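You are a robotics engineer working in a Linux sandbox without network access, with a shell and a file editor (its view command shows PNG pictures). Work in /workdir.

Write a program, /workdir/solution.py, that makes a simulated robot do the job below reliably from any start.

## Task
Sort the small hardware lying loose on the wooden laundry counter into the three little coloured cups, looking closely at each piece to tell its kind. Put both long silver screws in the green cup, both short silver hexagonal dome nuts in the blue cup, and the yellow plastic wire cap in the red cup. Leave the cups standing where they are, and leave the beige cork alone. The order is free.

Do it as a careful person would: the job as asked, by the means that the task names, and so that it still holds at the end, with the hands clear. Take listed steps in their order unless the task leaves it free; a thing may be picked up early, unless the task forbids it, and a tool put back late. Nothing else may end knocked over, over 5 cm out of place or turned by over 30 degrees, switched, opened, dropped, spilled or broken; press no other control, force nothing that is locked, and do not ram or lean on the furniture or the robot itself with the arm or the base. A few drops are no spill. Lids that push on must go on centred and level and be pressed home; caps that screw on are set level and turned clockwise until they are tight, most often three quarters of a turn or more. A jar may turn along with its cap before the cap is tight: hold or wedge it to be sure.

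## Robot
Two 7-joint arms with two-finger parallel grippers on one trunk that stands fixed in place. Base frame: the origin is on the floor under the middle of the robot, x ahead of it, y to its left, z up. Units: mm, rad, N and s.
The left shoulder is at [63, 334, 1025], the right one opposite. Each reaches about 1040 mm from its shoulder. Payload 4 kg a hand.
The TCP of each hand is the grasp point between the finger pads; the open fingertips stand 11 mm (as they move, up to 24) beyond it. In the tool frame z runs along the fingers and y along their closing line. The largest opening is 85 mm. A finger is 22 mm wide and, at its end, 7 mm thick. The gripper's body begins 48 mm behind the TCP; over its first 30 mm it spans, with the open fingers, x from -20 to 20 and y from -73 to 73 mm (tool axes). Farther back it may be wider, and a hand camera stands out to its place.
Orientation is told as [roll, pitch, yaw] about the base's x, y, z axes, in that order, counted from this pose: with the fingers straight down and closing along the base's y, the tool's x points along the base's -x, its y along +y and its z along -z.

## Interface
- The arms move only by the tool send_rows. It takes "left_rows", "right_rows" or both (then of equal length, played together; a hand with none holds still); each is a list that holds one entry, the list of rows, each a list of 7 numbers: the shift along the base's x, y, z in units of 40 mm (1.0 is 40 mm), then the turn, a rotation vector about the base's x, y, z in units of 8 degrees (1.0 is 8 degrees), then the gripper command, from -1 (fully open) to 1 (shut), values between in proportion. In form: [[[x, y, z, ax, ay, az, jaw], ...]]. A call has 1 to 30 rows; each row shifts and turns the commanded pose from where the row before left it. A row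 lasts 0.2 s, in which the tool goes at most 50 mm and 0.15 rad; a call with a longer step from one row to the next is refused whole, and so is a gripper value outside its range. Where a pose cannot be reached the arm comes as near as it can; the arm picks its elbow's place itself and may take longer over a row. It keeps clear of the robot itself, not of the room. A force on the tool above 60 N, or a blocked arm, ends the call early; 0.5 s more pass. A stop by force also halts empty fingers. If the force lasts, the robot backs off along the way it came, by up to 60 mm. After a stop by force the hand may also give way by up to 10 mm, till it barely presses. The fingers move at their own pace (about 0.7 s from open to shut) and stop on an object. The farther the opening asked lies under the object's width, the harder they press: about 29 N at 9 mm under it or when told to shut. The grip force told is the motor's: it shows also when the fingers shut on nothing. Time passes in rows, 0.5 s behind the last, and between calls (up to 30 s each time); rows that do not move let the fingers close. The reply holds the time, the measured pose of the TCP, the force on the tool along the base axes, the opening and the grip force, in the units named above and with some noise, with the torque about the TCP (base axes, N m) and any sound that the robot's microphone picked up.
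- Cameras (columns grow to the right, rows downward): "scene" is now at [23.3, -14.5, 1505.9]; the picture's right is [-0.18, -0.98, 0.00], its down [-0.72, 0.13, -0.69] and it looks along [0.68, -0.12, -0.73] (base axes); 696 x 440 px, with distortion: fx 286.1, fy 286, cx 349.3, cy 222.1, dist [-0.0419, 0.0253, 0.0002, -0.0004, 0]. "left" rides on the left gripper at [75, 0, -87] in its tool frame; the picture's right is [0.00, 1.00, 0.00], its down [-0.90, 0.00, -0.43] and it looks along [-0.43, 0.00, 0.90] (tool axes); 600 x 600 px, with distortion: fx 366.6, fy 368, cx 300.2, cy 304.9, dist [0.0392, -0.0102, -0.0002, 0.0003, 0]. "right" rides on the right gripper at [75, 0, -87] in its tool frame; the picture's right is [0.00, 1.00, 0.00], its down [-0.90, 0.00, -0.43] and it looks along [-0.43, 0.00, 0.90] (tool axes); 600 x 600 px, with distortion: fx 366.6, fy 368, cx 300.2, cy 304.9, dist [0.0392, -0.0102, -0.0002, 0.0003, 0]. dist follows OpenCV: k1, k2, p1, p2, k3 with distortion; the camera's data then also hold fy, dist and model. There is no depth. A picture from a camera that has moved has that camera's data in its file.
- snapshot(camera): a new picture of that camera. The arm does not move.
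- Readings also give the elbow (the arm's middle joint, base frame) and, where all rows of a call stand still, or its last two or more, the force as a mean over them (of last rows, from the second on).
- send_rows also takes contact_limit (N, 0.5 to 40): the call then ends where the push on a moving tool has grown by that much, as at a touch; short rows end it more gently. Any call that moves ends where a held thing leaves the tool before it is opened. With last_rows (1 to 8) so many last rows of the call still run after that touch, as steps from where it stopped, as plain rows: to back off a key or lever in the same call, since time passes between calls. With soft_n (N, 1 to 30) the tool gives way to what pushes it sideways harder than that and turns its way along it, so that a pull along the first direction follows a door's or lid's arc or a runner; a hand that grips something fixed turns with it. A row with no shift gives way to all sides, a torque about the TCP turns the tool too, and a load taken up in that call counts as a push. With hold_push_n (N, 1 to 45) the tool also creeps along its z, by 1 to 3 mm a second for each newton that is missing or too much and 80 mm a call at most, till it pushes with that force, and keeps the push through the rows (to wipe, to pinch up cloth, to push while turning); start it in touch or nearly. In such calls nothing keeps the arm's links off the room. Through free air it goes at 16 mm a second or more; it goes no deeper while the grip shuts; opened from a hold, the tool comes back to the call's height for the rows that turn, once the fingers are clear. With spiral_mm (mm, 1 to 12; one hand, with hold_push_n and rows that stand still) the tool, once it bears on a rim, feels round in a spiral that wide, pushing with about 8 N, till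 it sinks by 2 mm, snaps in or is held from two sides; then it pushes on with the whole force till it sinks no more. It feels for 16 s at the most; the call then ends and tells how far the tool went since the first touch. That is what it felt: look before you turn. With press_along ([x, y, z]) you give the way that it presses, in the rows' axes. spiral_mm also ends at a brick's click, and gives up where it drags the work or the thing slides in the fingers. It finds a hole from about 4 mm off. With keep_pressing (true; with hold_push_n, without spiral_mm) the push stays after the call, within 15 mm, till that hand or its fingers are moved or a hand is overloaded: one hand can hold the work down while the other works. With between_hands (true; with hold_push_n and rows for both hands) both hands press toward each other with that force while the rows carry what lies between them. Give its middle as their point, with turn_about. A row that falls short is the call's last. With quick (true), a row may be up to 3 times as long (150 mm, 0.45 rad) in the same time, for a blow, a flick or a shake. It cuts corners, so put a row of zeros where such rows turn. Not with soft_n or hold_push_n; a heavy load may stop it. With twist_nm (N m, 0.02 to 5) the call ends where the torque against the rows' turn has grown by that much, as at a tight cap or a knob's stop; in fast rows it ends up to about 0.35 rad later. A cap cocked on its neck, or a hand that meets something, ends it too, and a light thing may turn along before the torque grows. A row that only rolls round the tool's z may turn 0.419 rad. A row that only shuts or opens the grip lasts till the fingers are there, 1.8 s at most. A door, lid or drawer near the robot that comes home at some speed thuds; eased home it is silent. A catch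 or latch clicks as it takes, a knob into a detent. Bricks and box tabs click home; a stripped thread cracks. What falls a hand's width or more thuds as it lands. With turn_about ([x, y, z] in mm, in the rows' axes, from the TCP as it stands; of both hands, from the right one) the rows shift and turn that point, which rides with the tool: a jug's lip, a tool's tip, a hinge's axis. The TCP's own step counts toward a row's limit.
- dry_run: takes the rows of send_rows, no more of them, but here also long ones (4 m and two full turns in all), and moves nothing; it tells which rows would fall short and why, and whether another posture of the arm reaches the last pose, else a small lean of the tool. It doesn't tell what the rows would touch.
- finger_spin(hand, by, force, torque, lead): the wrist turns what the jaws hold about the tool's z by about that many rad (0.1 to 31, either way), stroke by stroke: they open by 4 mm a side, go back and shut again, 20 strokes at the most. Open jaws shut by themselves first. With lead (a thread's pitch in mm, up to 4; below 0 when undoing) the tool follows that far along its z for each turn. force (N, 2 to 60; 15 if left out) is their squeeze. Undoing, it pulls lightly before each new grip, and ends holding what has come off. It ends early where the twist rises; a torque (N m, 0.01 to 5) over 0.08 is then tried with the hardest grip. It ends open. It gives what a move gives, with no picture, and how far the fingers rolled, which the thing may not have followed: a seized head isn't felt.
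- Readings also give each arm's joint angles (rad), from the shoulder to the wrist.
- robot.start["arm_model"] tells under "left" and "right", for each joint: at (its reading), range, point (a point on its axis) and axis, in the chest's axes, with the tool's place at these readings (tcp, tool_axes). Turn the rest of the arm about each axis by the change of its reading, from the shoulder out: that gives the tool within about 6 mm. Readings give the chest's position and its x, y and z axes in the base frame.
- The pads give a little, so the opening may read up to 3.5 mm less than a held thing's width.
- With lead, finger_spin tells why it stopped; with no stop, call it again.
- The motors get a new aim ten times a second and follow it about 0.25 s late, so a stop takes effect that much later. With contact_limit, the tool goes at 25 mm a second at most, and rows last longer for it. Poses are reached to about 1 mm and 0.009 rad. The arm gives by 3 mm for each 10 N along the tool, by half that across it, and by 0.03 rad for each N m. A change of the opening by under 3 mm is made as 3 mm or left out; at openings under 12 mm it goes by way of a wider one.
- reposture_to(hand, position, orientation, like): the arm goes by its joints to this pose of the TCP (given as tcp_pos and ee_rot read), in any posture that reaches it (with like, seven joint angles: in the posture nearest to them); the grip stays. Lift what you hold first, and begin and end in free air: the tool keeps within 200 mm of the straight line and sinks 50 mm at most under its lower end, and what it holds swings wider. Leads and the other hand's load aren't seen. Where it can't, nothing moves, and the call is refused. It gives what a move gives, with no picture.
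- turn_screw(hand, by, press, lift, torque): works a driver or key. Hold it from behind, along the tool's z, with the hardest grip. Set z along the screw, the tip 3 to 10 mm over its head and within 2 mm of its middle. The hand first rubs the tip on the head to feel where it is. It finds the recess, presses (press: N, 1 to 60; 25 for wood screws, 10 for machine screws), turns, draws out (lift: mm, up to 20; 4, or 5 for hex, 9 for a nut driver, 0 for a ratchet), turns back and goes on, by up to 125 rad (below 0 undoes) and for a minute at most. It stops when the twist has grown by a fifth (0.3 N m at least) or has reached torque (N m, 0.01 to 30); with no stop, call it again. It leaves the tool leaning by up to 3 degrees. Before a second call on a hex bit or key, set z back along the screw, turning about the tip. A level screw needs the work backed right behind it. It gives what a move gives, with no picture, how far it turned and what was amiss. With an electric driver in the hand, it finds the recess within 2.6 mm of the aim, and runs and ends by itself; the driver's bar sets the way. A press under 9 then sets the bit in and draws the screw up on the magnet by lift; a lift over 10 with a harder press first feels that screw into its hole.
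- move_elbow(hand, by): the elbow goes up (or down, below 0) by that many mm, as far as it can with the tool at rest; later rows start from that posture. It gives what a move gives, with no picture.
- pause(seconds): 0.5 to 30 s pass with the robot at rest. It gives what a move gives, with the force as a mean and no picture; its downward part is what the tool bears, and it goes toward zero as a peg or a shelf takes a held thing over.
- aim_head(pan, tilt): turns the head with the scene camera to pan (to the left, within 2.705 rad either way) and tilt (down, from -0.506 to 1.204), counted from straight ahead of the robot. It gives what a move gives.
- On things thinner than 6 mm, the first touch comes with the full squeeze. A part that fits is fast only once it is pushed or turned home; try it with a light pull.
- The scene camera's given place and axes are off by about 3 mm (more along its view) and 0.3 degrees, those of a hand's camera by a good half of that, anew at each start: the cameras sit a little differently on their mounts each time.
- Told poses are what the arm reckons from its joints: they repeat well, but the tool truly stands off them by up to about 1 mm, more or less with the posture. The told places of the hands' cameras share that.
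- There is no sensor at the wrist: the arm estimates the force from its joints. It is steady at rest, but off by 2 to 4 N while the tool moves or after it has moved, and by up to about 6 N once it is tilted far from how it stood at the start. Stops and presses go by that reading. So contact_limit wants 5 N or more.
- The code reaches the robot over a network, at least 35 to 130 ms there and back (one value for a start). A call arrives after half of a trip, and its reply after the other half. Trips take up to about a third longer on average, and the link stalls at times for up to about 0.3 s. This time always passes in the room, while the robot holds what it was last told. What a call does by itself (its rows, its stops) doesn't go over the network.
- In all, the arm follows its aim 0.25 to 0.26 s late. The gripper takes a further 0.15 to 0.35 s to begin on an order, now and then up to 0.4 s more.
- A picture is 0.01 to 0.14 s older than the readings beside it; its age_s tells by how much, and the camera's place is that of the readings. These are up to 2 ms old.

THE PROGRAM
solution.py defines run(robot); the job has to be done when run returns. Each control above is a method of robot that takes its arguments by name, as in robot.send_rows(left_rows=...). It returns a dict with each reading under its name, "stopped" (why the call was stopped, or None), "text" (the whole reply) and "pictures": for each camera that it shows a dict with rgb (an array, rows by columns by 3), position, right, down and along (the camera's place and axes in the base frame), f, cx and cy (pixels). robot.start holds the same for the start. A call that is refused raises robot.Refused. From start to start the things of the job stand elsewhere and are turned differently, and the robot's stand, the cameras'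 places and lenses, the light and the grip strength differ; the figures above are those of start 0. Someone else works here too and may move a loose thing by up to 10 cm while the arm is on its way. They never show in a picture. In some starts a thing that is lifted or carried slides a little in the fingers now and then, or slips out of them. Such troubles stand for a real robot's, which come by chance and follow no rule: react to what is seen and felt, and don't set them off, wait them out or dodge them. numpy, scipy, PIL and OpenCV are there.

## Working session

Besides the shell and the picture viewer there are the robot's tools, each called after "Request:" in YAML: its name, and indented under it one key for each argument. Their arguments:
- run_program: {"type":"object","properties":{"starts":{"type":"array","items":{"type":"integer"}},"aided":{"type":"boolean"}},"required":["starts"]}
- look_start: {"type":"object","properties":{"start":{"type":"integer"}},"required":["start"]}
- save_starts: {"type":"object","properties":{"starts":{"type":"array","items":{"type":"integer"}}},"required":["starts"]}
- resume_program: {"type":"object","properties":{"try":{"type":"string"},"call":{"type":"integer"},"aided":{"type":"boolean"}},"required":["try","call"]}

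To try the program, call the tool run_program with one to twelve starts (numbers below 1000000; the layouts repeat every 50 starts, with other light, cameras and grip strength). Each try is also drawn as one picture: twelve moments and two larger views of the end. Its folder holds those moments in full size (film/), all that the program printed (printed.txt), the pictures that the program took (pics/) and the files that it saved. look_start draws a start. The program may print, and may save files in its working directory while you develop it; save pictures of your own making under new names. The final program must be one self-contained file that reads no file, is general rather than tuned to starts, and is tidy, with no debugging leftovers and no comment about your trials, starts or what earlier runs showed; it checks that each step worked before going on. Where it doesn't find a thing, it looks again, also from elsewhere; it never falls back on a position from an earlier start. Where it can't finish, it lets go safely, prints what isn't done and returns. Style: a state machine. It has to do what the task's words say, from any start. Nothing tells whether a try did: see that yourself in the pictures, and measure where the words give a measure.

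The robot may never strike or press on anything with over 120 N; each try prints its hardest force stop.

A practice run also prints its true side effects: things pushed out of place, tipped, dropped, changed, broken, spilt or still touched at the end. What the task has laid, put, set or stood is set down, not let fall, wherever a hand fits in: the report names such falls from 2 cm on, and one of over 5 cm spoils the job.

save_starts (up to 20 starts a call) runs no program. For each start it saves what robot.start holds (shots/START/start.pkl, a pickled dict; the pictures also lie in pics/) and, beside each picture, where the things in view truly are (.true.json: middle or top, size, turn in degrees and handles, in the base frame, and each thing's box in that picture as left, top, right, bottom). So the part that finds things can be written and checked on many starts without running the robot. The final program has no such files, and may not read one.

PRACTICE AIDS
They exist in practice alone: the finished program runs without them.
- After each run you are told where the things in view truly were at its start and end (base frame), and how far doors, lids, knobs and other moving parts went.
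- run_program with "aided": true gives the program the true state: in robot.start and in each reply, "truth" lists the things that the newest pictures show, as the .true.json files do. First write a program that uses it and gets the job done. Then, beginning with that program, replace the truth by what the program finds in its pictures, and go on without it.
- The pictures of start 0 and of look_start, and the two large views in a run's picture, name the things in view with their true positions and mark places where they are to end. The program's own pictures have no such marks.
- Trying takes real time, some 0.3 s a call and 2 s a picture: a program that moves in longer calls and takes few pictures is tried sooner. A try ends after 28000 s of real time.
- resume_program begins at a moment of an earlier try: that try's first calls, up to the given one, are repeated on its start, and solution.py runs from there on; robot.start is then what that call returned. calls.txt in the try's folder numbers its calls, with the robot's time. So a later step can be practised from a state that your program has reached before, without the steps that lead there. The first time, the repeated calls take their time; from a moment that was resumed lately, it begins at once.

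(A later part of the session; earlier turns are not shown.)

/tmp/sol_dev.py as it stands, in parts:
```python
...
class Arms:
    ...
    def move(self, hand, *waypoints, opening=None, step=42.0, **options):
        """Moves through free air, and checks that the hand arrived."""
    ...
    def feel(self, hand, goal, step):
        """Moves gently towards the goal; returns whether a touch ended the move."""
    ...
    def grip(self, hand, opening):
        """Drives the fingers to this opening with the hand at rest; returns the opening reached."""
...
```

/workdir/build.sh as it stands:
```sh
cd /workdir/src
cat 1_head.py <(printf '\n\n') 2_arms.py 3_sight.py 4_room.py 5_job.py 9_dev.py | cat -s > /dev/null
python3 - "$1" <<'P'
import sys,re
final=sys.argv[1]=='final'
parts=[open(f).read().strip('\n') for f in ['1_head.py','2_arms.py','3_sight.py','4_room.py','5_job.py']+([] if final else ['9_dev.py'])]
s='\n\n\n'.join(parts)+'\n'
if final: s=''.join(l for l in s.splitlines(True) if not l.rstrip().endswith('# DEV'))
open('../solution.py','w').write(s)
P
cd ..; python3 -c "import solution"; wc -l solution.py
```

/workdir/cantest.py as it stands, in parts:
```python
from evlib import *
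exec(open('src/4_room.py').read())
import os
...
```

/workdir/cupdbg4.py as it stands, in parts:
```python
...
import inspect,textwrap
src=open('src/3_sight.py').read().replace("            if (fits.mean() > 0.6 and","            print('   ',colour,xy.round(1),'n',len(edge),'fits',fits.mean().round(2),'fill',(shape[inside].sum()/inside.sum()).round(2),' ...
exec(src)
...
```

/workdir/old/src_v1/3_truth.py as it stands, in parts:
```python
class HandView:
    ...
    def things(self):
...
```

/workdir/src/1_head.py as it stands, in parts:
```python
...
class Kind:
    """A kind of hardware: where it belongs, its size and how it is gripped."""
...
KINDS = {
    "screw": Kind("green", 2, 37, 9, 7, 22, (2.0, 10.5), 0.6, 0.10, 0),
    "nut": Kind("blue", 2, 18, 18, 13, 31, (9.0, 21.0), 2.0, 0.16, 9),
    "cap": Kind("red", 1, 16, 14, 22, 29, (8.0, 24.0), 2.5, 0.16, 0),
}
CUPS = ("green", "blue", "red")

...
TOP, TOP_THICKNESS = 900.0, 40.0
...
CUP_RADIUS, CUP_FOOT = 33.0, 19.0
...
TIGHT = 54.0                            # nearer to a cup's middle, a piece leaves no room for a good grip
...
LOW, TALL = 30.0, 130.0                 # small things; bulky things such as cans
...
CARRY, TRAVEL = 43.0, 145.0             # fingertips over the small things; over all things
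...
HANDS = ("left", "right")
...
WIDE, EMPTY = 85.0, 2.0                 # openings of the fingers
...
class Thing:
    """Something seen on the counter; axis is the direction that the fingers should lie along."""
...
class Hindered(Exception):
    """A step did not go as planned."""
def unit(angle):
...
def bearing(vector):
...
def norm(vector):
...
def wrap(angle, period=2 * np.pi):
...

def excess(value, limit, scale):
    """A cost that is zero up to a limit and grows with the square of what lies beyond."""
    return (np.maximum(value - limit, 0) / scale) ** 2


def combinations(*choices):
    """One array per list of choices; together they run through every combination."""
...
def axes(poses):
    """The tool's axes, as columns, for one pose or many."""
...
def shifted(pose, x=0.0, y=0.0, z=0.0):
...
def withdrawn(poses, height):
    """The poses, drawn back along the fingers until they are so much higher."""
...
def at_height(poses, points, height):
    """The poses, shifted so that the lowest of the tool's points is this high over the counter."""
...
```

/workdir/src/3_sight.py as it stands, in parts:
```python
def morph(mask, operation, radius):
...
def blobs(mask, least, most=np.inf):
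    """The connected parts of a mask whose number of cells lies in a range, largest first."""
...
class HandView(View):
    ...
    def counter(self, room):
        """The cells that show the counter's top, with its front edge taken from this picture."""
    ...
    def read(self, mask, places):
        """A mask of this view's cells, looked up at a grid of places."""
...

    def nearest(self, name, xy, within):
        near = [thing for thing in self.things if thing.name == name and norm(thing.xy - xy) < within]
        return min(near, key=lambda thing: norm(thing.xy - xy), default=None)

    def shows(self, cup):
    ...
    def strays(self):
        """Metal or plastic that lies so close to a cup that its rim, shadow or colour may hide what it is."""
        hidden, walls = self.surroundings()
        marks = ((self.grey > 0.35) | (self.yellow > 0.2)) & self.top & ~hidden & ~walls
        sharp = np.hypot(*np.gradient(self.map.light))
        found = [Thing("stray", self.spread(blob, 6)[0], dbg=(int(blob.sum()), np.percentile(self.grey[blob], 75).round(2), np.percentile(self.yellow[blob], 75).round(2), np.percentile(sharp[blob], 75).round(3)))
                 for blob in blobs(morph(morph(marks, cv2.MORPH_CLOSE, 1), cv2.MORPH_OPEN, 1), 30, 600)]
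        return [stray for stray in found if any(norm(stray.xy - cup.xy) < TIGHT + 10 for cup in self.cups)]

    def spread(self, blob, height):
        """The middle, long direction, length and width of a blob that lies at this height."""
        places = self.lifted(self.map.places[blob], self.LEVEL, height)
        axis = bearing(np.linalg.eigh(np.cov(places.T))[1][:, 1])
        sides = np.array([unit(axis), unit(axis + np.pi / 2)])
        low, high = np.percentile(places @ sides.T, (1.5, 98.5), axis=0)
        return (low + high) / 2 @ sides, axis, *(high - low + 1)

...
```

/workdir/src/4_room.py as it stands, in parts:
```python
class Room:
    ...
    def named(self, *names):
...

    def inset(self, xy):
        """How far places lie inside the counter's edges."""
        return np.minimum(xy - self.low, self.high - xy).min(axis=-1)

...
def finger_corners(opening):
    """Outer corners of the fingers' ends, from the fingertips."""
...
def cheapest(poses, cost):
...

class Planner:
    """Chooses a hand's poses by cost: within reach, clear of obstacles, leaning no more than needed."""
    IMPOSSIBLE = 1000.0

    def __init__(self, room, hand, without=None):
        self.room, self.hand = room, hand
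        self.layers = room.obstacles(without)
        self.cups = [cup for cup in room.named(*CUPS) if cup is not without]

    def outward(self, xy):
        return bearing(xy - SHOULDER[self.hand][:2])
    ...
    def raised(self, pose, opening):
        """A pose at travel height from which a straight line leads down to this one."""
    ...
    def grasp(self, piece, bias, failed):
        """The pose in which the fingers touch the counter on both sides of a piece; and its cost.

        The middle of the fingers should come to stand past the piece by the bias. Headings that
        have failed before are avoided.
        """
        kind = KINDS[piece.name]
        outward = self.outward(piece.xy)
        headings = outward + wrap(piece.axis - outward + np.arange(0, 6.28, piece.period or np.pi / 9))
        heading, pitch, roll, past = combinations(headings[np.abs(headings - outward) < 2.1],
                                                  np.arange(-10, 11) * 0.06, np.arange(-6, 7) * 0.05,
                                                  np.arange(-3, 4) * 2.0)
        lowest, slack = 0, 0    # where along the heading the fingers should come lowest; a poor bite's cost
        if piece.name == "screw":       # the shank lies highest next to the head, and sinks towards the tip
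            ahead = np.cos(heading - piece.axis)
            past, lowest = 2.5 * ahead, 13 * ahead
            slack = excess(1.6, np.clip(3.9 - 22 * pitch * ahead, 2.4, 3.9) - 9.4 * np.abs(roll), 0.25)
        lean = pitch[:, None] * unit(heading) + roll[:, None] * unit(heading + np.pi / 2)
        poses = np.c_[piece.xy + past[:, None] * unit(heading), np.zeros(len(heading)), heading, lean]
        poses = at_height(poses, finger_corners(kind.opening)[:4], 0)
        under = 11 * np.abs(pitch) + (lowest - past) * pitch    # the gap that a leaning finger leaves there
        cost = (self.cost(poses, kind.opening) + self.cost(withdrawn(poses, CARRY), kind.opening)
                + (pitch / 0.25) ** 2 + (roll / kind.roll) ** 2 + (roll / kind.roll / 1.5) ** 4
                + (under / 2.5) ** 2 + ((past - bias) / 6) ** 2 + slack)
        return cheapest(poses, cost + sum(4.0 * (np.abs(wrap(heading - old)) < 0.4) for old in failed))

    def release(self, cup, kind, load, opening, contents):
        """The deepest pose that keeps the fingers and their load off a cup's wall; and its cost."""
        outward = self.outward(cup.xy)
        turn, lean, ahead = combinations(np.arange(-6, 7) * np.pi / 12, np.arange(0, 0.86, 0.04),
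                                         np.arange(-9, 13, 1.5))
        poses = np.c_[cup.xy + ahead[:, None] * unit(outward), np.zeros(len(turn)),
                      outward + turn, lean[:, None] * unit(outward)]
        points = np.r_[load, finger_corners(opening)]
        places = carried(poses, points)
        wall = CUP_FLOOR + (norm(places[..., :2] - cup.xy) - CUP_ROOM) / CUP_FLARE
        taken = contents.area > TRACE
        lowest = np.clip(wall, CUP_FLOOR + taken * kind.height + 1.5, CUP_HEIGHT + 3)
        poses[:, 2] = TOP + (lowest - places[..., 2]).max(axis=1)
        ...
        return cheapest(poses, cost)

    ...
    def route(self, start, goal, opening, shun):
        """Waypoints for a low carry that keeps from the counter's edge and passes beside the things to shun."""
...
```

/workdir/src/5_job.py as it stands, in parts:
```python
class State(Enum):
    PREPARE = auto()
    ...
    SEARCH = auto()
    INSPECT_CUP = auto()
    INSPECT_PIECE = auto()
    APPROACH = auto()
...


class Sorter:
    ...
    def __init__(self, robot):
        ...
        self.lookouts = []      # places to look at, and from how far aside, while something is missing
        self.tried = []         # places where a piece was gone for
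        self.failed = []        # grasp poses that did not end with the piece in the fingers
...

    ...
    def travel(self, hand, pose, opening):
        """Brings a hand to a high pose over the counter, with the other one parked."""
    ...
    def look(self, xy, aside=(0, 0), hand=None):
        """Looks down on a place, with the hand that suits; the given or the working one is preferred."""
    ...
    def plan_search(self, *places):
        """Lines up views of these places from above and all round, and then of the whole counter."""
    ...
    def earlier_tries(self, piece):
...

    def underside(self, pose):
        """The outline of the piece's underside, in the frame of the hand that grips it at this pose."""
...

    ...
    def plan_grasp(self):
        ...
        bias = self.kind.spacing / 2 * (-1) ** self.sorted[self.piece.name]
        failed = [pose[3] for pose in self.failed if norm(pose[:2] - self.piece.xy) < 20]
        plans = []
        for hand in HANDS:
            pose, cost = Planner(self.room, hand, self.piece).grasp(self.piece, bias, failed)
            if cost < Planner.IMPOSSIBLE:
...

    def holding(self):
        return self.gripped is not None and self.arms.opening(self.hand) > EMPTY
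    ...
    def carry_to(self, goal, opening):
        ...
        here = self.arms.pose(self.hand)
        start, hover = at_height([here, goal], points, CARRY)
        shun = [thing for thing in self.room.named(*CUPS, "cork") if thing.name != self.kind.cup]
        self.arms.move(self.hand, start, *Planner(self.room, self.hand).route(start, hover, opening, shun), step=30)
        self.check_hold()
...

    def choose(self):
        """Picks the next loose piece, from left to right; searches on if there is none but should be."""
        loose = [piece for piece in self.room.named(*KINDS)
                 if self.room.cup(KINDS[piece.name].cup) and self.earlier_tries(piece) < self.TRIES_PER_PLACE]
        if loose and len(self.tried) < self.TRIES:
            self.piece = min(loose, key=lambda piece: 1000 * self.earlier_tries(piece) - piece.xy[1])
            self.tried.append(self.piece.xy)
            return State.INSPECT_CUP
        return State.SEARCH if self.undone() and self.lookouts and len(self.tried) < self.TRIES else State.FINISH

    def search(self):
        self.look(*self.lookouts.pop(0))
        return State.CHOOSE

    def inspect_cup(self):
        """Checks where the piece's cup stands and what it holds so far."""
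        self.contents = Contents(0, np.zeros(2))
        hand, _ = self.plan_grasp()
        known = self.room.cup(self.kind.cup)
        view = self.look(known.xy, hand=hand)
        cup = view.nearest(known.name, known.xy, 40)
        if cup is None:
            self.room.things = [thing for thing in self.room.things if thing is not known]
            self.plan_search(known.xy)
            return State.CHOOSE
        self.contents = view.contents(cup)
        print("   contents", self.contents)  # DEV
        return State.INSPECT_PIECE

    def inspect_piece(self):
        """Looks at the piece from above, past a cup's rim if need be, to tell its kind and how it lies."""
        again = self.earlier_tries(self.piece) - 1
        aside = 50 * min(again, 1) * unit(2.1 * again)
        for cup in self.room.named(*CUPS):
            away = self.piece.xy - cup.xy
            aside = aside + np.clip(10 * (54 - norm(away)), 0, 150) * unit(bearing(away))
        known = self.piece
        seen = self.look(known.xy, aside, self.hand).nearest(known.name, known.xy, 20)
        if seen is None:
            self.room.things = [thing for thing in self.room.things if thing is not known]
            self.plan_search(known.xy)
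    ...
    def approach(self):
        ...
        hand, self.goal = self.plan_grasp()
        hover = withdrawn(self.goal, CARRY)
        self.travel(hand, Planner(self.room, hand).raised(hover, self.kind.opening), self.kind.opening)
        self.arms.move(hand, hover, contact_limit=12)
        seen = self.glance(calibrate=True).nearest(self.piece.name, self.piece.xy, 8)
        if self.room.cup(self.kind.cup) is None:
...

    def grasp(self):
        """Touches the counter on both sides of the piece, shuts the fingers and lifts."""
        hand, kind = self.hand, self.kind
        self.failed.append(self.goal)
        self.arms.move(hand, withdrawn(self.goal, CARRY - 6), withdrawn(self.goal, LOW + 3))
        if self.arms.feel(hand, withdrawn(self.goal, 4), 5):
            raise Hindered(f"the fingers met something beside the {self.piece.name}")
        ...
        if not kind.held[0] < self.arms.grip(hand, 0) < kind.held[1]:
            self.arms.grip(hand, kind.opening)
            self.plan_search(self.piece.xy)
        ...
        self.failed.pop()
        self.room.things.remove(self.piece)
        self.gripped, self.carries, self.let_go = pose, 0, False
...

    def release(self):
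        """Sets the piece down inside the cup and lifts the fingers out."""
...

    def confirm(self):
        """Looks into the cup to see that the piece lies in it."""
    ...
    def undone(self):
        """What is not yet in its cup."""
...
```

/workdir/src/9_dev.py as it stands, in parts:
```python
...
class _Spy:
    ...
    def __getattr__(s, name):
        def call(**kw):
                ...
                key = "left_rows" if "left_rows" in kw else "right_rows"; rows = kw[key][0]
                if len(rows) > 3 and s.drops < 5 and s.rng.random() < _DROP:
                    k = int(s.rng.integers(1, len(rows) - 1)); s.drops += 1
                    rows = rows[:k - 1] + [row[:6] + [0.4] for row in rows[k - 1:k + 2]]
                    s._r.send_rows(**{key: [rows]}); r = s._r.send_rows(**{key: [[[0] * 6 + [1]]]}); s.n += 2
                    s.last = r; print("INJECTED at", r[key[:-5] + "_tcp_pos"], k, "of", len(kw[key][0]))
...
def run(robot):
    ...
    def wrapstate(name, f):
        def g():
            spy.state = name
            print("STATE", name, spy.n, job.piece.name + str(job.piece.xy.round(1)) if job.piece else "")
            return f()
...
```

```bash
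cd /workdir && python3 - <<'E'
p='src/3_sight.py';s=open(p).read()
old=s[s.index("        found = [Thing(\"stray\""):s.index("    def spread(self")]
new='''        places = [self.spread(blob, 6)[0]
                  for blob in blobs(morph(morph(marks, cv2.MORPH_CLOSE, 1), cv2.MORPH_OPEN, 1), 60, 600)
                  if np.percentile(sharp[blob], 75) > 0.1]
        return [Thing("stray", xy) for xy in places if any(norm(xy - cup.xy) < TIGHT + 10 for cup in self.cups)]

'''
s=s.replace(old,new)
s=s.replace('''    def nearest(self, name, xy, within):
        near = [thing for thing in self.things if thing.name == name and norm(thing.xy - xy) < within]
        return min(near, key=lambda thing: norm(thing.xy - xy), default=None)
''','''    def nearest(self, name, xy, within):
        return nearest([thing for thing in self.things if thing.name == name], xy, within)
''')
open(p,'w').write(s)

p='src/1_head.py';s=open(p).read()
s=s.replace('''CUPS = (''','''STRAY = Kind(None, 0, 37, 14, 13, 56, (2.0, 45.0), 0.6, 0.10, 0)      # any of them, under a cup's rim
CUPS = (''')
s=s.replace('''def excess(''','''def nearest(things, xy, within):
    near = [thing for thing in things if norm(thing.xy - xy) < within]
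    return min(near, key=lambda thing: norm(thing.xy - xy), default=None)


def excess(''')
open(p,'w').write(s)

p='src/4_room.py';s=open(p).read()
s=s.replace('''    def release(self, cup''','''    def pull(self, xy, cup, failed):
        """The pose that pinches a piece under a cup's rim, the pose that it is slid out to; and their cost."""
        outward, radius = self.outward(xy), norm(xy - cup.xy)
        swing, flip, pitch, roll = combinations(np.arange(-4, 5) * 0.15, (0, np.pi),
                                                np.arange(-6, 4) * 0.06, np.arange(-6, 7) * 0.05)
        away = bearing(xy - cup.xy) + swing
        heading = outward + wrap(away + flip - outward)
        past = np.clip(CUP_RADIUS + 12 - 27 * pitch - radius, 0, 7)
        lean = roll[:, None] * unit(away + np.pi / 2) - pitch[:, None] * unit(away)
        poses = np.c_[xy + past[:, None] * unit(away), np.zeros(len(away)), heading, lean]
        poses = at_height(poses, finger_corners(STRAY.opening)[:4], 0)
        ends = poses + np.pad((2 * CUP_RADIUS + 8 - radius) * unit(away), ((0, 0), (0, 4)))
        nudge = CUP_RADIUS + 11 - 27 * pitch - radius - past      # of the rim, once the fingers are shut
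        cost = (sum(self.cost(each, STRAY.opening) for each in (poses, withdrawn(poses, CARRY), ends))
                + excess(nudge, 0, 2) + excess(40, self.room.inset(ends[:, :2]), 10) + (swing / 0.3) ** 2
                + (pitch / 0.25) ** 2 + (roll / STRAY.roll) ** 2 + shunned(heading, failed))
        return cheapest(np.stack([poses, ends], axis=1), cost)

    def release(self, cup''')
s=s.replace('''cheapest(poses, cost + sum(4.0 * (np.abs(wrap(heading - old)) < 0.4) for old in failed))''','''cheapest(poses, cost + shunned(heading, failed))''')
s=s.replace('''class Planner:''','''def shunned(headings, failed):
    """A cost for headings like those that have failed before."""
    return sum(4.0 * (np.abs(wrap(headings - old)) < 0.4) for old in failed)


class Planner:''')
open(p,'w').write(s)

p='src/5_job.py';s=open(p).read()
s=s.replace('''    INSPECT_CUP = auto()
''','''    PULL_OUT = auto()
    INSPECT_CUP = auto()
''')
old=s[s.index("    def choose(self):"):s.index("    def inspect_cup(self):")]
new='''    def choose(self):
        """Picks the next loose piece, from left to right; searches on if there is none but should be."""
        if len(self.tried) >= self.TRIES:
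            return State.FINISH
        loose = [piece for piece in self.room.named(*KINDS) if self.room.cup(KINDS[piece.name].cup)]
        for pieces in (loose, self.strays if self.undone() else []):
            pieces = [piece for piece in pieces if self.earlier_tries(piece) < self.TRIES_PER_PLACE]
            if pieces:
                self.piece = min(pieces, key=lambda piece: 1000 * self.earlier_tries(piece) - piece.xy[1])
                self.tried.append(self.piece.xy)
                tight = self.piece in self.strays or nearest(self.room.named(*CUPS), self.piece.xy, TIGHT)
                return State.PULL_OUT if tight else State.INSPECT_CUP
        return State.SEARCH if self.undone() and self.lookouts else State.FINISH

    def search(self):
        self.strays = self.look(*self.lookouts.pop(0)).strays()
        return State.CHOOSE

    def pull_out(self):
        """Slides a piece out from under a cup's rim, to where it can be told and gripped."""
        known, self.strays = self.piece, []
        cup = nearest(self.room.named(*CUPS), known.xy, np.inf)
        view = self.look(known.xy, 130 * unit(bearing(known.xy - cup.xy)), self.hand)
        self.room.things = [thing for thing in self.room.things if thing is not known]
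        self.piece, cup = nearest(view.strays(), known.xy, 25), self.room.cup(cup.name)
        if self.piece is None or cup is None:
            self.plan_search(known.xy)
            return State.CHOOSE
        self.room.clear(self.piece.xy, STRAY.length / 2 + 8)
        plans = {hand: Planner(self.room, hand).pull(self.piece.xy, cup, self.failed_headings()) for hand in HANDS}
        hand = min(HANDS, key=lambda each: plans[each][1] - (each == self.hand))
        (self.goal, end), cost = plans[hand]
        print("   pull", hand, self.piece.xy.round(1), cup.xy.round(1), self.goal.round(2), round(cost, 1))  # DEV
        self.plan_search(end[:2], cup.xy)
        if cost > Planner.RISKY:
            raise Hindered(f"there is no way to reach under the {cup.name} cup's rim")
        self.hover(hand, STRAY)
        pose = self.close_on(STRAY)
        if self.arms.opening(hand) > EMPTY:
            self.arms.feel(hand, pose + end - self.goal, 5)
        self.arms.grip(hand, self.arms.opening(hand) + 16)
        return State.SEARCH

'''
s=s.replace(old,new)
s=s.replace('''        self.tried = [] ''','''        self.strays = []        # what the latest of those views showed close to the cups
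        self.tried = [] ''')
s=s.replace('''        failed = [pose[3] for pose in self.failed if norm(pose[:2] - self.piece.xy) < 20]
''','')
s=s.replace("grasp(self.piece, bias, failed)","grasp(self.piece, bias, self.failed_headings())")
s=s.replace('''    def underside(self''','''    def failed_headings(self):
        return [pose[3] for pose in self.failed if norm(pose[:2] - self.piece.xy) < 20]

    def underside(self''')
s=s.replace('''    def holding(self):''','''    def hover(self, hand, kind):
        """Brings a hand to just above the planned pose, with its fingers ready."""
        above = withdrawn(self.goal, CARRY)
        self.travel(hand, Planner(self.room, hand).raised(above, kind.opening), kind.opening)
        self.arms.move(hand, above, contact_limit=12)

    def close_on(self, kind):
        """Touches the counter on both sides of the piece and shuts the fingers; returns the hand's pose."""
        hand = self.hand
        self.failed.append(self.goal)
        self.arms.move(hand, withdrawn(self.goal, CARRY - 6), withdrawn(self.goal, LOW + 3))
        if self.arms.feel(hand, withdrawn(self.goal, 4), 5):
            raise Hindered(f"the fingers met something beside the {self.piece.name}")
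        self.arms.feel(hand, shifted(self.goal, z=-8), 1.5)
        print("   touch", (self.arms.pose(hand) - self.goal).round(2))  # DEV
        roll = abs(axes(self.goal)[2, 1])
        if roll > 0.7 * kind.roll:      # sink in stages, or the upper finger passes over the piece
            for opening in (kind.width + 5, kind.width):
                self.arms.grip(hand, opening)
                self.arms.feel(hand, shifted(self.goal, z=-12), 1.5)
                print("   sink", (self.arms.pose(hand) - self.goal).round(2))  # DEV
        pose = shifted(self.arms.pose(hand), z=max(kind.tip_gap - (self.goal[2] - TOP), 0.6 - 5 * roll))
        self.arms.move(hand, pose)
        self.arms.grip(hand, 0)
        return pose

    def holding(self):''')
s=s.replace('''        hover = withdrawn(self.goal, CARRY)
        self.travel(hand, Planner(self.room, hand).raised(hover, self.kind.opening), self.kind.opening)
        self.arms.move(hand, hover, contact_limit=12)
        seen''','''        self.hover(hand, self.kind)
        seen''')
old=s[s.index("    def grasp(self):"):s.index("            self.arms.grip(hand, kind.opening)")]
new='''    def grasp(self):
        """Grips the piece, checks the grip by its width and lifts."""
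        hand, kind = self.hand, self.kind
        pose = self.close_on(kind)
        if not kind.held[0] < self.arms.opening(hand) < kind.held[1]:
'''
s=s.replace(old,new)
s=s.replace('''        start, hover = at_height([here, goal], points, CARRY)''','''        start, above = at_height([here, goal], points, CARRY)''').replace("route(start, hover, opening","route(start, above, opening")
a=s.index("    def release(self):");b=s.index("    def confirm(self):")
s=s[:a]+s[a:b].replace("hover","above")+s[b:]
s=s.replace("self.room.things = [thing for thing in self.room.things if thing is not known]","self.room.forget(known)")
s=s.replace("self.room.things.remove(self.piece)","self.room.forget(self.piece)")
open(p,'w').write(s)

p='src/4_room.py';s=open(p).read()
s=s.replace('''    def inset(self''','''    def forget(self, thing):
        self.things = [other for other in self.things if other is not thing]

    def clear(self, xy, radius):
        """Takes the place of a piece that is about to be moved for free."""
        self.forget(nearest(self.named(*KINDS), xy, radius))
        self.bare |= norm(self.cells - xy) < radius

    def inset(self''')
s=s.replace("    IMPOSSIBLE = 1000.0","    RISKY, IMPOSSIBLE = 150.0, 1000.0")
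open(p,'w').write(s)
p='src/9_dev.py';s=open(p).read()
s=s.replace("job.piece.xy.round(1)) if job.piece","job.piece.xy.round(1)) if job.piece")
open(p,'w').write(s)
E
sed -i 's/^_DROP = .*/_DROP = 0.0/' src/9_dev.py; bash build.sh dev; sed -n 184,192p runs/019_start51/calls.txt | cut -c1-150
```

```text
1284 solution.py
184 307.6 s send_rows
185 309.1 s send_rows
186 310.8 s send_rows
187 312.0 s send_rows
188 312.1 s snapshot
189 313.5 s send_rows
190 313.6 s snapshot
191 315.1 s send_rows
192 315.2 s snapshot
```

Request:
resume_program:
  try: "019_start51"
  call: 189
  aided: true

```text
start 51: the program ran to its end; ended at 662 s after 210 calls; force stops 0; side effects: none; picture: runs/020_start51/film.png
truly, at the start (base frame, mm): wood screw middle [520.0, -295.0, 903.0], turned -63.0 degrees; muffin cup middle [598.0, -237.0, 916.0], turned 34.0 degrees; wood screw middle [627.0, -46.0, 903.0], turned -18.0 degrees; cap nut middle [704.0, -244.0, 906.0], turned -16.0 degrees; muffin cup middle [638.0, -116.0, 916.0], turned 92.0 degrees; cap nut middle [681.0, -11.0, 906.0], turned 22.0 degrees; wire cap middle [492.0, -55.0, 911.0], turned -74.0 degrees; muffin cup middle [602.0, 68.0, 916.0], turned 141.0 degrees; cork middle [587.0, 180.0, 915.0], turned 90.0 degrees; felt pad middle [383.0, -600.0, 1283.0], turned 178.0 degrees; felt pad middle [315.0, -600.0, 1283.0], turned 177.0 degrees; nuts drawer middle [349.0, -623.0, 1162.0], slid to 0.0 (shut 0.0, open 100.0); shelf pins drawer middle [349.0, -623.0, 1229.0], slid to 0.0 (shut 0.0, open 100.0); felt pad middle [349.0, -618.0, 1283.0], turned 179.0 degrees; empty root soda can middle [560.0, -510.0, 961.0], turned 120.0 degrees; spare drawer knob middle [264.0, -600.0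, 1292.0], turned 175.0 degrees
truly, at the end (base frame, mm): wood screw middle [587.0, -251.0, 911.0], turned -54.0 degrees; muffin cup middle [588.0, -252.0, 916.0], turned 56.0 degrees; wood screw middle [590.0, -257.0, 912.0], turned 138.0 degrees; cap nut middle [650.0, -121.0, 911.0], turned 75.0 degrees; muffin cup middle [638.0, -116.0, 916.0], turned 92.0 degrees; cap nut middle [634.0, -118.0, 910.0], turned -11.0 degrees; wire cap middle [604.0, 69.0, 915.0], turned -68.0 degrees; muffin cup middle [602.0, 68.0, 916.0], turned 141.0 degrees; shelf pin middle [315.0, -600.0, 1217.0], turned 176.0 degrees; cap nut middle [315.0, -600.0, 1155.0], turned -177.0 degrees; door bumper middle [264.0, -600.0, 1153.0], turned 177.0 degrees; felt pad middle [383.0, -600.0, 1283.0], turned 178.0 degrees; shelf pins drawer middle [349.0, -623.0, 1229.0], slid to 0.0 (shut 0.0, open 100.0); nuts drawer middle [349.0, -623.0, 1162.0], slid to 0.0 (shut 0.0, open 100.0); wire caps drawer middle [230.0, -623.0, 1229.0], slid to 0.0 (shut 0.0, open 100.0); felt pads drawer middle [349.0, -623.0, 1295.0], slid to 0.0 (shut 0.0, open 100.0)
truly, parts that move: nuts drawer slides from 0 (shut) to 100 (open) mm: 0 at the start, 0 to 0 on the way, 0 at the end; shelf pins drawer slides from 0 (shut) to 100 (open) mm: 0 at the start, 0 to 0 on the way, 0 at the end; felt pads drawer slides from 0 (shut) to 100 (open) mm: 0 at the start, 0 to 0 on the way, 0 at the end; wire caps drawer slides from 0 (shut) to 100 (open) mm: 0 at the start, 0 to 0 on the way, 0 at the end; left minus contact slides from 0 (shut) to 4 (open) mm: -0 at the start, -0 to -0 on the way, -0 at the end; peg drawer slides from 0 (shut) to 450 (open) mm: 0 at the start, 0 to 0 on the way, 0 at the end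; iron heat dial turns from 0 (shut) to 270 (open) degrees: 0 at the start, 0 to 0 on the way, 0 at the end; tumble dryer start button slides from 0 (shut) to 2 (open) mm: -0 at the start, -0 to -0 on the way, -0 at the end
```

```bash
cd /workdir && sed -E 's/ q\[.*el\[[^]]*\]//' runs/020_start51/printed.txt | awk '/^STATE PULL/{f=1} /^STATE (SEARCH|CHOOSE)/{f=0} f||/^STATE (GRASP|RECOV)/||/^[a-zN]/' | cut -c1-130 | head -60; python3 chk.py 'runs/020*'
```

```text
STATE PULL_OUT 26 stray[ 651.5 -149.1]
  #27 send t358.7 r [657.9, -265.0, 1068.2] w85.3 F[0.0, 0.5, 1.4]  
   pull right [ 651.9 -146.5] [ 636.9 -119.7] [ 655.31 -152.57  903.71   -1.06   -0.13    0.13] 4.1
  #29 send t362.6 r [635.3, -169.2, 1068.4] w56.4 F[-0.5, -1.6, -1.8]  
  #30 send t367.3 r [664.0, -161.2, 969.9] w56.4 F[-0.8, -0.3, -0.6]  
  #31 send t369.1 r [663.0, -160.5, 960.6] w56.4 F[0.0, -0.5, -0.3]  
  #32 send t370.9 r [659.2, -156.5, 931.1] w56.4 F[-0.6, -0.8, 0.6]  
  #33 send t373.4 r [658.7, -156.0, 922.2] w56.4 F[-0.6, -0.7, 1.6] stopped in row 8 (right hand): the force on the tool changed b
   touch [ 0.49 -0.24 -5.12 -0.    0.01  0.  ]
  #34 send t374.2 r [658.7, -155.9, 922.4] w56.4 F[-1.3, -0.5, 1.9]  
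  #35 send t375.8 r [660.0, -155.5, 925.8] w16.8 F[-0.8, -1.3, 4.8]  
  #36 send t378.3 r [674.5, -184.2, 926.2] w16.8 F[-0.2, 0.6, 0.8] stopped in row 9 (right hand): the force on the tool changed by
  #37 send t379.5 r [674.5, -184.1, 926.1] w32.3 F[0.4, 0.9, 0.3]  
STATE GRASP 47 nut[ 666.9 -175.1]
STATE PULL_OUT 64 screw[ 586.9 -209.5]
  #65 send t423.9 r [496.1, -88.2, 1067.7] w85.3 F[-0.7, -1.3, 0.1]  
   pull left [ 587.4 -209.9] [ 598.1 -239.6] [ 584.11 -203.78  905.44   -1.08    0.17   -0.11] 4.4
  #67 send t427.1 r [457.2, -279.6, 1194.2] w85.3 F[1.0, 0.0, 1.4]  
  #68 repo t428.6 r [309.8, -350.4, 1213.6] w85.3 F[0.7, 1.0, -0.7]  
  #69 send t432.4 l [544.6, -167.4, 1069.7] w56.4 F[-0.7, -0.9, -0.5]  
  #70 send t437.2 l [572.0, -196.6, 971.5] w56.4 F[-0.8, -1.4, 0.0]  
  #71 send t438.2 l [574.6, -197.3, 960.9] w56.4 F[-1.5, -0.7, 0.6]  
  #72 send t440.0 l [579.0, -200.4, 933.0] w56.4 F[-1.0, -1.1, 0.5]  
  #73 send t442.4 l [579.9, -201.7, 923.9] w56.4 F[0.2, 0.9, 2.3]  
   touch [-0.21 -0.64 -5.05  0.   -0.01 -0.  ]
  #74 send t445.0 l [579.2, -202.8, 927.1] w19.6 F[-1.0, -0.7, 0.6] stopped in row 1 (left hand): the held thing left the tool; th
  #75 send t446.2 l [579.2, -202.7, 927.1] w19.6 F[-1.8, 0.2, 4.1]  
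   sink [-0.74 -1.83 -1.8  -0.    0.   -0.01]
  #76 send t447.4 l [579.2, -203.4, 926.9] w14.4 F[-1.1, -1.0, 4.3]  
  #77 send t448.1 l [579.3, -203.3, 926.9] w14.4 F[-1.0, -0.9, 4.2]  
   sink [-0.56 -2.52 -1.97 -0.    0.   -0.02]
  #78 send t449.0 l [578.4, -205.0, 932.4] w13.6 F[-1.4, -0.7, -0.8]  
pull_out: the left hand fell 6 mm short
STATE RECOVER 78 stray[ 587.4 -209.9]
  #79 send t450.5 l [544.5, -171.0, 1068.6] w13.6 F[-0.2, -0.4, -1.1]  
  #80 send t453.6 l [457.5, 149.0, 1194.0] w13.6 F[-0.6, -0.1, -1.3]  
  #81 repo t456.8 l [310.2, 399.8, 1213.7] w13.6 F[0.8, -0.8, -1.3]  
STATE PULL_OUT 83 stray[ 587.1 -207.6]
  #84 send t461.5 r [514.7, -80.8, 1068.4] w85.3 F[0.1, 0.4, -0.4]  
   pull right [ 591.3 -209. ] [ 595.  -245.1] [ 589.56 -202.25  905.88    1.82    0.16   -0.02] 9.5
  #86 send t466.1 r [579.2, -201.3, 1068.2] w56.4 F[-0.4, 0.0, 1.4]  
  #87 send t470.5 r [579.3, -200.6, 972.7] w56.4 F[-0.9, -0.8, -0.6]  
  #88 send t471.5 r [580.4, -201.3, 962.4] w56.4 F[-0.9, -0.6, -0.5]  
  #89 send t473.3 r [584.6, -201.0, 933.9] w56.4 F[-1.1, -0.7, 0.0]  
  #90 send t475.7 r [585.5, -202.2, 924.4] w56.8 F[-1.7, -2.4, 4.7]  
   touch [-0.29 -0.43 -5.18  0.   -0.    0.  ]
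  #91 send t477.3 r [585.3, -201.3, 926.2] w19.2 F[-2.8, -0.6, 8.5]  
  #92 send t478.9 r [585.8, -201.5, 926.1] w18.8 F[-0.8, -0.5, 0.5] stopped in row 3 (right hand): the force on the tool changed b
   sink [-0.03  0.26 -3.49  0.   -0.    0.  ]
  #93 send t480.5 r [586.1, -202.0, 925.9] w14.0 F[0.0, 0.3, 1.2]  
  #94 send t482.1 r [585.6, -202.2, 925.9] w14.4 F[-0.7, -0.3, 0.9] stopped in row 5 (right hand): the force on the tool changed b
   sink [-0.19 -0.43 -3.68  0.   -0.    0.  ]
  #95 send t482.9 r [585.9, -202.0, 925.9] w14.4 F[-0.6, -0.1, 0.2]  
  #96 send t484.3 r [586.5, -201.9, 927.8] w0.0 F[-0.6, 0.1, 3.1]  
  #97 send t485.7 r [586.1, -202.9, 926.3] w16.0 F[-1.2, 0.8, 0.7]  
STATE PULL_OUT 100 stray[ 595.7 -209.5]
  #101 send t494.4 r [569.4, -81.0, 1067.8] w85.3 F[-2.0, 0.2, 1.6]  
   pull right [ 600.2 -223.7] [ 588.7 -254.7] [ 602.59 -217.17  901.97    1.22   -0.06   -0.17] 1.9
  #103 send t498.3 r [606.7, -206.3, 1068.2] w56.4 F[-1.2, -2.1, 0.2]  
  #104 send t502.9 r [606.6, -204.8, 968.7] w56.4 F[-0.5, 1.4, 0.6]  
== 020_start51 falls [16.0, 11.5] tries 2 search 37 carry 2 setdown 0 norefine 1 areas ['320', '230']
     pull_out: the left hand fell 6 mm short
     Not done: 1 of 2 screw(s) not in the green cup; 1 of 2 nut(s) not in the blue cup; 1 of 1 cap(s) not in the red cup
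       #74 send t445.0 l [579.2, -202.8, 927.1] w19.6 stopped in row 1 (left hand): the held thing left the tool; the commanded pose is now the measured one 
     NOT FINISHED
     moved 83 SEARCH muffin cup [ 595. -243.  916.] 0 by 7.0
     moved 100 SEARCH muffin cup [ 588. -252.  916.] 0 by 11.0
     in cups [[('nut', 13, 11), ('nut', 4, 10)], [('screw', 1, 11), ('screw', 5, 12)]]
```

```bash
cd /workdir && python3 - <<'E'
p='src/1_head.py';s=open(p).read()
s=s.replace('''STRAY = Kind(None, 0, 37, 14, 13, 56, (2.0, 45.0), 0.6, 0.10, 0)      # any of them, under a cup's rim
''','')
open(p,'w').write(s)

p='src/4_room.py';s=open(p).read()
old=s[s.index("    def pull(self"):s.index("    def release(self, cup")]
new='''    def rake(self, xy, cup):
        """The two ends of a stroke past a cup by which shut fingers push a piece away; and its cost."""
        outward, radius, away = self.outward(xy), norm(xy - cup.xy), bearing(xy - cup.xy)
        way, flip, pitch, roll = combinations((-1, 1), (0, np.pi), np.arange(-12, 5) * 0.048, np.arange(-6, 7) * 0.1)
        along = way[:, None] * unit(away + np.pi / 2)
        clear = CUP_RADIUS + 12 - 27 * pitch        # of the rim, for the middle of the fingers
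        past = np.clip(clear - radius, 0, 8.5)
        poses = np.c_[xy + past[:, None] * unit(away), np.zeros(len(way)), outward + wrap(away + flip - outward),
                      roll[:, None] * along - pitch[:, None] * unit(away)]
        poses = at_height(poses, finger_corners(0)[:4], 0)
        length = np.sqrt(max(76 ** 2 - radius ** 2, 900))
        start, end, beyond = (poses + np.pad(far * along, ((0, 0), (0, 4))) for far in (-40, length - 15, length + 15))
        under = 11 * np.abs(pitch) + past * pitch + 14 * np.maximum(roll, 0)    # the gap at the leading edge
        cost = (self.cost(np.array([withdrawn(start, CARRY), start, poses, end, beyond]), 0).sum(axis=0)
                + excess(clear - radius - past, 0, 2) + (under / 2) ** 2 + (roll / 0.3) ** 2
                + excess(60, self.room.inset(beyond[:, :2]), 10))
        return cheapest(np.stack([start, end], axis=1), cost)

'''
s=s.replace(old,new)
s=s.replace('''cheapest(poses, cost + shunned(heading, failed))''','''cheapest(poses, cost + sum(4.0 * (np.abs(wrap(heading - old)) < 0.4) for old in failed))''')
a=s.index("def shunned(");b=s.index("class Planner:");s=s[:a]+s[b:]
open(p,'w').write(s)

p='src/5_job.py';s=open(p).read()
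s=s.replace("PULL_OUT","RAKE")
old=s[s.index("    def pull_out(self):"):s.index("    def inspect_cup(self):")]
new='''    def rake(self):
        """Pushes a piece out from under a cup's rim, to where it can be told and gripped."""
        known, self.strays = self.piece, []
        cup = nearest(self.room.named(*CUPS), known.xy, np.inf)
        view = self.look(known.xy, 130 * unit(bearing(known.xy - cup.xy)), self.hand)
        self.room.forget(known)
        self.plan_search(known.xy)
        seen, cup = nearest(view.strays(), known.xy, 25), self.room.cup(cup.name)
        if seen is None or cup is None:
            return State.CHOOSE
        self.room.clear(seen.xy, 26)
        plans = {hand: Planner(self.room, hand, cup).rake(seen.xy, cup) for hand in HANDS}
        hand = min(HANDS, key=lambda each: plans[each][1] - (each == self.hand))
        (self.goal, end), cost = plans[hand]
        print("   rake", hand, seen.xy.round(1), cup.xy.round(1), self.goal.round(2), end[:2].round(), round(cost, 1))  # DEV
        if cost > Planner.RISKY:
            raise Hindered(f"the fingers cannot reach under the {cup.name} cup's rim")
        self.hover(hand, 0)
        self.touch_down()
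        start, stroke = shifted(self.arms.pose(hand), z=0.8), end - self.goal
        self.arms.move(hand, start)
        self.arms.move(hand, start + stroke, start + 0.92 * stroke, step=5, contact_limit=12)
        self.plan_search(end[:2], cup.xy)
        return State.SEARCH

'''
s=s.replace(old,new)
s=s.replace('''    def failed_headings(self):
        return [pose[3] for pose in self.failed if norm(pose[:2] - self.piece.xy) < 20]

''','')
s=s.replace('''        plans = []
        for hand in HANDS:''','''        failed = [pose[3] for pose in self.failed if norm(pose[:2] - self.piece.xy) < 20]
        plans = []
        for hand in HANDS:''').replace("bias, self.failed_headings())","bias, failed)")
old=s[s.index("    def hover(self"):s.index("    def holding(self):")]
new='''    def hover(self, hand, opening):
        """Brings a hand to just above the planned pose."""
        above = withdrawn(self.goal, CARRY)
        self.travel(hand, Planner(self.room, hand).raised(above, opening), opening)
        self.arms.move(hand, above, contact_limit=12)

    def touch_down(self):
        """Lowers the fingers from there till they touch the counter."""
        self.arms.move(self.hand, withdrawn(self.goal, CARRY - 6), withdrawn(self.goal, LOW + 3))
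        if self.arms.feel(self.hand, withdrawn(self.goal, 4), 5):
            raise Hindered(f"the fingers met something beside the {self.piece.name}")
        self.arms.feel(self.hand, shifted(self.goal, z=-8), 1.5)
        print("   touch", (self.arms.pose(self.hand) - self.goal).round(2))  # DEV

'''
s=s.replace(old,new)
s=s.replace("self.hover(hand, self.kind)","self.hover(hand, self.kind.opening)")
old=s[s.index("    def grasp(self):"):s.index("            self.arms.grip(hand, kind.opening)")]
new='''    def grasp(self):
        """Touches the counter on both sides of the piece, shuts the fingers and lifts."""
        hand, kind = self.hand, self.kind
        self.failed.append(self.goal)
        self.touch_down()
        roll = abs(axes(self.goal)[2, 1])
        if roll > 0.7 * kind.roll:      # sink in stages, or the upper finger passes over the piece
            for opening in (kind.width + 5, kind.width):
                self.arms.grip(hand, opening)
                self.arms.feel(hand, shifted(self.goal, z=-12), 1.5)
                print("   sink", (self.arms.pose(hand) - self.goal).round(2))  # DEV
        pose = shifted(self.arms.pose(hand), z=max(kind.tip_gap - (self.goal[2] - TOP), 0.6 - 5 * roll))
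        self.arms.move(hand, pose)
        if not kind.held[0] < self.arms.grip(hand, 0) < kind.held[1]:
'''
s=s.replace(old,new)
open(p,'w').write(s)
E
bash build.sh dev
cat > rk.sh <<'E'
sed -E 's/ q\[.*el\[[^]]*\]//' $1/printed.txt | awk '/^STATE RAKE/{f=1} /^STATE (SEARCH|CHOOSE)/{f=0} (f&&(!/^  #/||/stopped/))||/^STATE (GRASP|RECOV)/||/^[a-zNI]/' | cut -c1-140
E
```

```text
1273 solution.py
```

Request:
resume_program:
  try: "019_start51"
  call: 189
  aided: true

```text
start 51: the program ran to its end; ended at 657 s after 206 calls; force stops 0; side effects: none; picture: runs/021_start51/film.png
truly, at the start (base frame, mm): wood screw middle [520.0, -295.0, 903.0], turned -63.0 degrees; muffin cup middle [598.0, -237.0, 916.0], turned 34.0 degrees; wood screw middle [627.0, -46.0, 903.0], turned -18.0 degrees; cap nut middle [704.0, -244.0, 906.0], turned -16.0 degrees; muffin cup middle [638.0, -116.0, 916.0], turned 92.0 degrees; cap nut middle [681.0, -11.0, 906.0], turned 22.0 degrees; wire cap middle [492.0, -55.0, 911.0], turned -74.0 degrees; muffin cup middle [602.0, 68.0, 916.0], turned 141.0 degrees; cork middle [587.0, 180.0, 915.0], turned 90.0 degrees; felt pad middle [383.0, -600.0, 1283.0], turned 178.0 degrees; felt pad middle [315.0, -600.0, 1283.0], turned 177.0 degrees; nuts drawer middle [349.0, -623.0, 1162.0], slid to 0.0 (shut 0.0, open 100.0); shelf pins drawer middle [349.0, -623.0, 1229.0], slid to 0.0 (shut 0.0, open 100.0); felt pad middle [349.0, -618.0, 1283.0], turned 179.0 degrees; empty root soda can middle [560.0, -510.0, 961.0], turned 120.0 degrees; spare drawer knob middle [264.0, -600.0, 1292.0], turned 175.0 degrees
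truly, at the end (base frame, mm): wood screw middle [594.0, -244.0, 911.0], turned -61.0 degrees; muffin cup middle [595.0, -245.0, 916.0], turned 48.0 degrees; wood screw middle [595.0, -251.0, 912.0], turned 150.0 degrees; cap nut middle [651.0, -118.0, 913.0], turned 83.0 degrees; muffin cup middle [639.0, -116.0, 916.0], turned 90.0 degrees; cap nut middle [635.0, -117.0, 910.0], turned -13.0 degrees; wire cap middle [604.0, 69.0, 915.0], turned -68.0 degrees; muffin cup middle [602.0, 68.0, 916.0], turned 141.0 degrees; shelf pin middle [315.0, -600.0, 1217.0], turned 176.0 degrees; cap nut middle [315.0, -600.0, 1155.0], turned -177.0 degrees; door bumper middle [264.0, -600.0, 1153.0], turned 177.0 degrees; felt pad middle [383.0, -600.0, 1283.0], turned 178.0 degrees; shelf pins drawer middle [349.0, -623.0, 1229.0], slid to 0.0 (shut 0.0, open 100.0); nuts drawer middle [349.0, -623.0, 1162.0], slid to 0.0 (shut 0.0, open 100.0); wire caps drawer middle [230.0, -623.0, 1229.0], slid to 0.0 (shut 0.0, open 100.0); felt pads drawer middle [349.0, -623.0, 1295.0], slid to 0.0 (shut 0.0, open 100.0)
truly, parts that move: nuts drawer slides from 0 (shut) to 100 (open) mm: 0 at the start, 0 to 0 on the way, 0 at the end; shelf pins drawer slides from 0 (shut) to 100 (open) mm: 0 at the start, 0 to 0 on the way, 0 at the end; peg drawer slides from 0 (shut) to 450 (open) mm: 0 at the start, 0 to 0 on the way, 0 at the end; wire caps drawer slides from 0 (shut) to 100 (open) mm: 0 at the start, 0 to 0 on the way, 0 at the end; felt pads drawer slides from 0 (shut) to 100 (open) mm: 0 at the start, 0 to 0 on the way, 0 at the end; bumpers drawer slides from 0 (shut) to 100 (open) mm: 0 at the start, 0 to 0 on the way, 0 at the end; screws drawer slides from 0 (shut)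 to 100 (open) mm: 0 at the start, 0 to 0 on the way, 0 at the end; left minus contact slides from 0 (shut) to 4 (open) mm: -0 at the start, -0 to -0 on the way, -0 at the end
```

```bash
cd /workdir && bash rk.sh runs/021_start51; python3 chk.py 'runs/021*'
```

```text
STATE RAKE 26 stray[ 652.3 -149.6]
   rake right [ 653.1 -146.8] [ 637.2 -119.9] [ 622.94 -174.39  901.75   -1.04    0.04    0.13] [ 704. -127.] 6.6
  #33 send t373.5 r [622.0, -178.8, 924.9] w0.0 F[-0.5, -0.6, 2.3] stopped in row 7 (right hand): the force on the tool changed by as much a
   touch [-0.13 -1.18 -0.62  0.   -0.    0.  ]
STATE RAKE 38 screw[ 585.5 -209.1]
   rake right [ 586. -210.] [ 597.2 -239.5] [ 620.41 -187.93  901.58   -1.21    0.05   -0.13] [ 532. -221.] 5.3
  #45 send t399.6 r [618.9, -184.3, 924.8] w0.0 F[0.7, -0.9, 0.5] stopped in row 7 (right hand): the force on the tool changed by as much as
   touch [-0.23  0.51 -0.54 -0.    0.    0.  ]
STATE RAKE 52 stray[ 681.3 -120.3]
   rake right [ 678.3 -119.6] [ 638.2 -118.5] [684.27 -79.7  900.    -0.03   0.     0.  ] [ 682. -169.] 0.1
  #59 send t426.5 r [684.3, -79.8, 923.4] w0.0 F[-0.8, -0.6, -0.1] stopped in row 7 (right hand): the force on the tool changed by as much a
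   touch [ 0.01 -0.17 -0.6  -0.   -0.   -0.  ]
STATE GRASP 71 nut[ 679.3 -186. ]
STATE RAKE 92 screw[ 584.7 -218.4]
   rake right [ 584.6 -217.8] [ 598.8 -240.1] [ 613.86 -189.23  902.1    -1.01    0.1    -0.16] [ 533. -241.] 11.5
  #99 send t492.3 r [611.7, -185.2, 925.5] w0.0 F[-0.8, 0.2, 2.7] stopped in row 6 (right hand): the force on the tool changed by as much as
   touch [ 0.29  0.22 -0.17 -0.   -0.    0.  ]
STATE GRASP 111 screw[ 521.8 -268.4]
Not done: 1 of 2 screw(s) not in the green cup; 1 of 2 nut(s) not in the blue cup; 1 of 1 cap(s) not in the red cup
== 021_start51 falls [15.7, 11.6] tries 2 search 43 carry 2 setdown 0 norefine 0 areas ['344', '296']
     Not done: 1 of 2 screw(s) not in the green cup; 1 of 2 nut(s) not in the blue cup; 1 of 1 cap(s) not in the red cup
     NOT FINISHED
     moved 104 SEARCH muffin cup [ 595. -245.  916.] 0 by 9.0
     in cups [[('nut', 12, 13), ('nut', 4, 10)], [('screw', 1, 11), ('screw', 6, 12)]]
```

```bash
cd /workdir && python3 - <<'E'
p='src/3_sight.py';s=open(p).read()
old=s[s.index("        places = [self.spread(blob, 6)[0]"):s.index("    def spread(self")]
new='''        shapes = [self.spread(blob, 6)
                  for blob in blobs(morph(morph(marks, cv2.MORPH_CLOSE, 1), cv2.MORPH_OPEN, 1), 60, 600)
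                  if np.percentile(sharp[blob], 75) > 0.1]
        return [Thing("stray", xy, axis, np.pi * (length > 2.5 * width))
                for xy, axis, length, width in shapes if nearest(self.cups, xy, TIGHT + 10)]

'''
s=s.replace(old,new);open(p,'w').write(s)
p='src/4_room.py';s=open(p).read()
s=s.replace("def rake(self, xy, cup):","def rake(self, piece, cup):")
s=s.replace("""        outward, radius, away = self.outward(xy), norm(xy - cup.xy), bearing(xy - cup.xy)
""","""        xy = piece.xy
        outward, radius, away = self.outward(xy), norm(xy - cup.xy), bearing(xy - cup.xy)
""")
s=s.replace("np.clip(clear - radius, 0, 8.5)","np.clip(clear - radius, 0, 6.5)")
s=s.replace("""        cost = (self.cost(np.array([withdrawn(start""","""        wedging = way * np.sin(2 * (piece.axis - away)) * (piece.period > 0)    # meet a screw's outer end first
        cost = (self.cost(np.array([withdrawn(start""")
s=s.replace("""                + excess(60, self.room.inset(beyond[:, :2]), 10))""","""                + excess(60, self.room.inset(beyond[:, :2]), 10) + 2 * wedging)""")
open(p,'w').write(s)
p='src/5_job.py';s=open(p).read()
s=s.replace(".rake(seen.xy, cup)",".rake(seen, cup)");open(p,'w').write(s)
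p='src/9_dev.py';s=open(p).read()
s=s.replace("""                    rows = rows[:k - 1] + [row[:6] + [0.4] for row in rows[k - 1:k + 2]]
""","""                    if _RIM:
                        R = np.array(rows); left = np.cumsum(R[::-1, :2], axis=0)[::-1] * 40; d = norm(left); want = s.rng.uniform(33, 44)
                        k = max(int(np.sum(d > want)) - 1, 0); part = np.clip((d[k] - want) / (norm(R[k, :2]) * 40 + 1e-6), 0, 1)
                        s._r.send_rows(**{key: [rows[:k] + [(R[k, :6] * part).tolist() + [1]]]}); s.n += 1
                        rows = [[0] * 6 + [0.4]]
                    else:
                        rows = rows[:k - 1] + [row[:6] + [0.4] for row in rows[k - 1:k + 2]]
""").replace("_DROP = 0.0","_DROP, _RIM = 0.6, True").replace("s.drops < 5","s.drops < 4")
open(p,'w').write(s)
E
bash build.sh dev; grep -n "_DROP" solution.py
```

```text
1282 solution.py
1225:_DROP, _RIM = 0.6, True
1233:            if name == "send_rows" and s.state == "CARRY" and _DROP:
1236:                if len(rows) > 3 and s.drops < 4 and s.rng.random() < _DROP:
```

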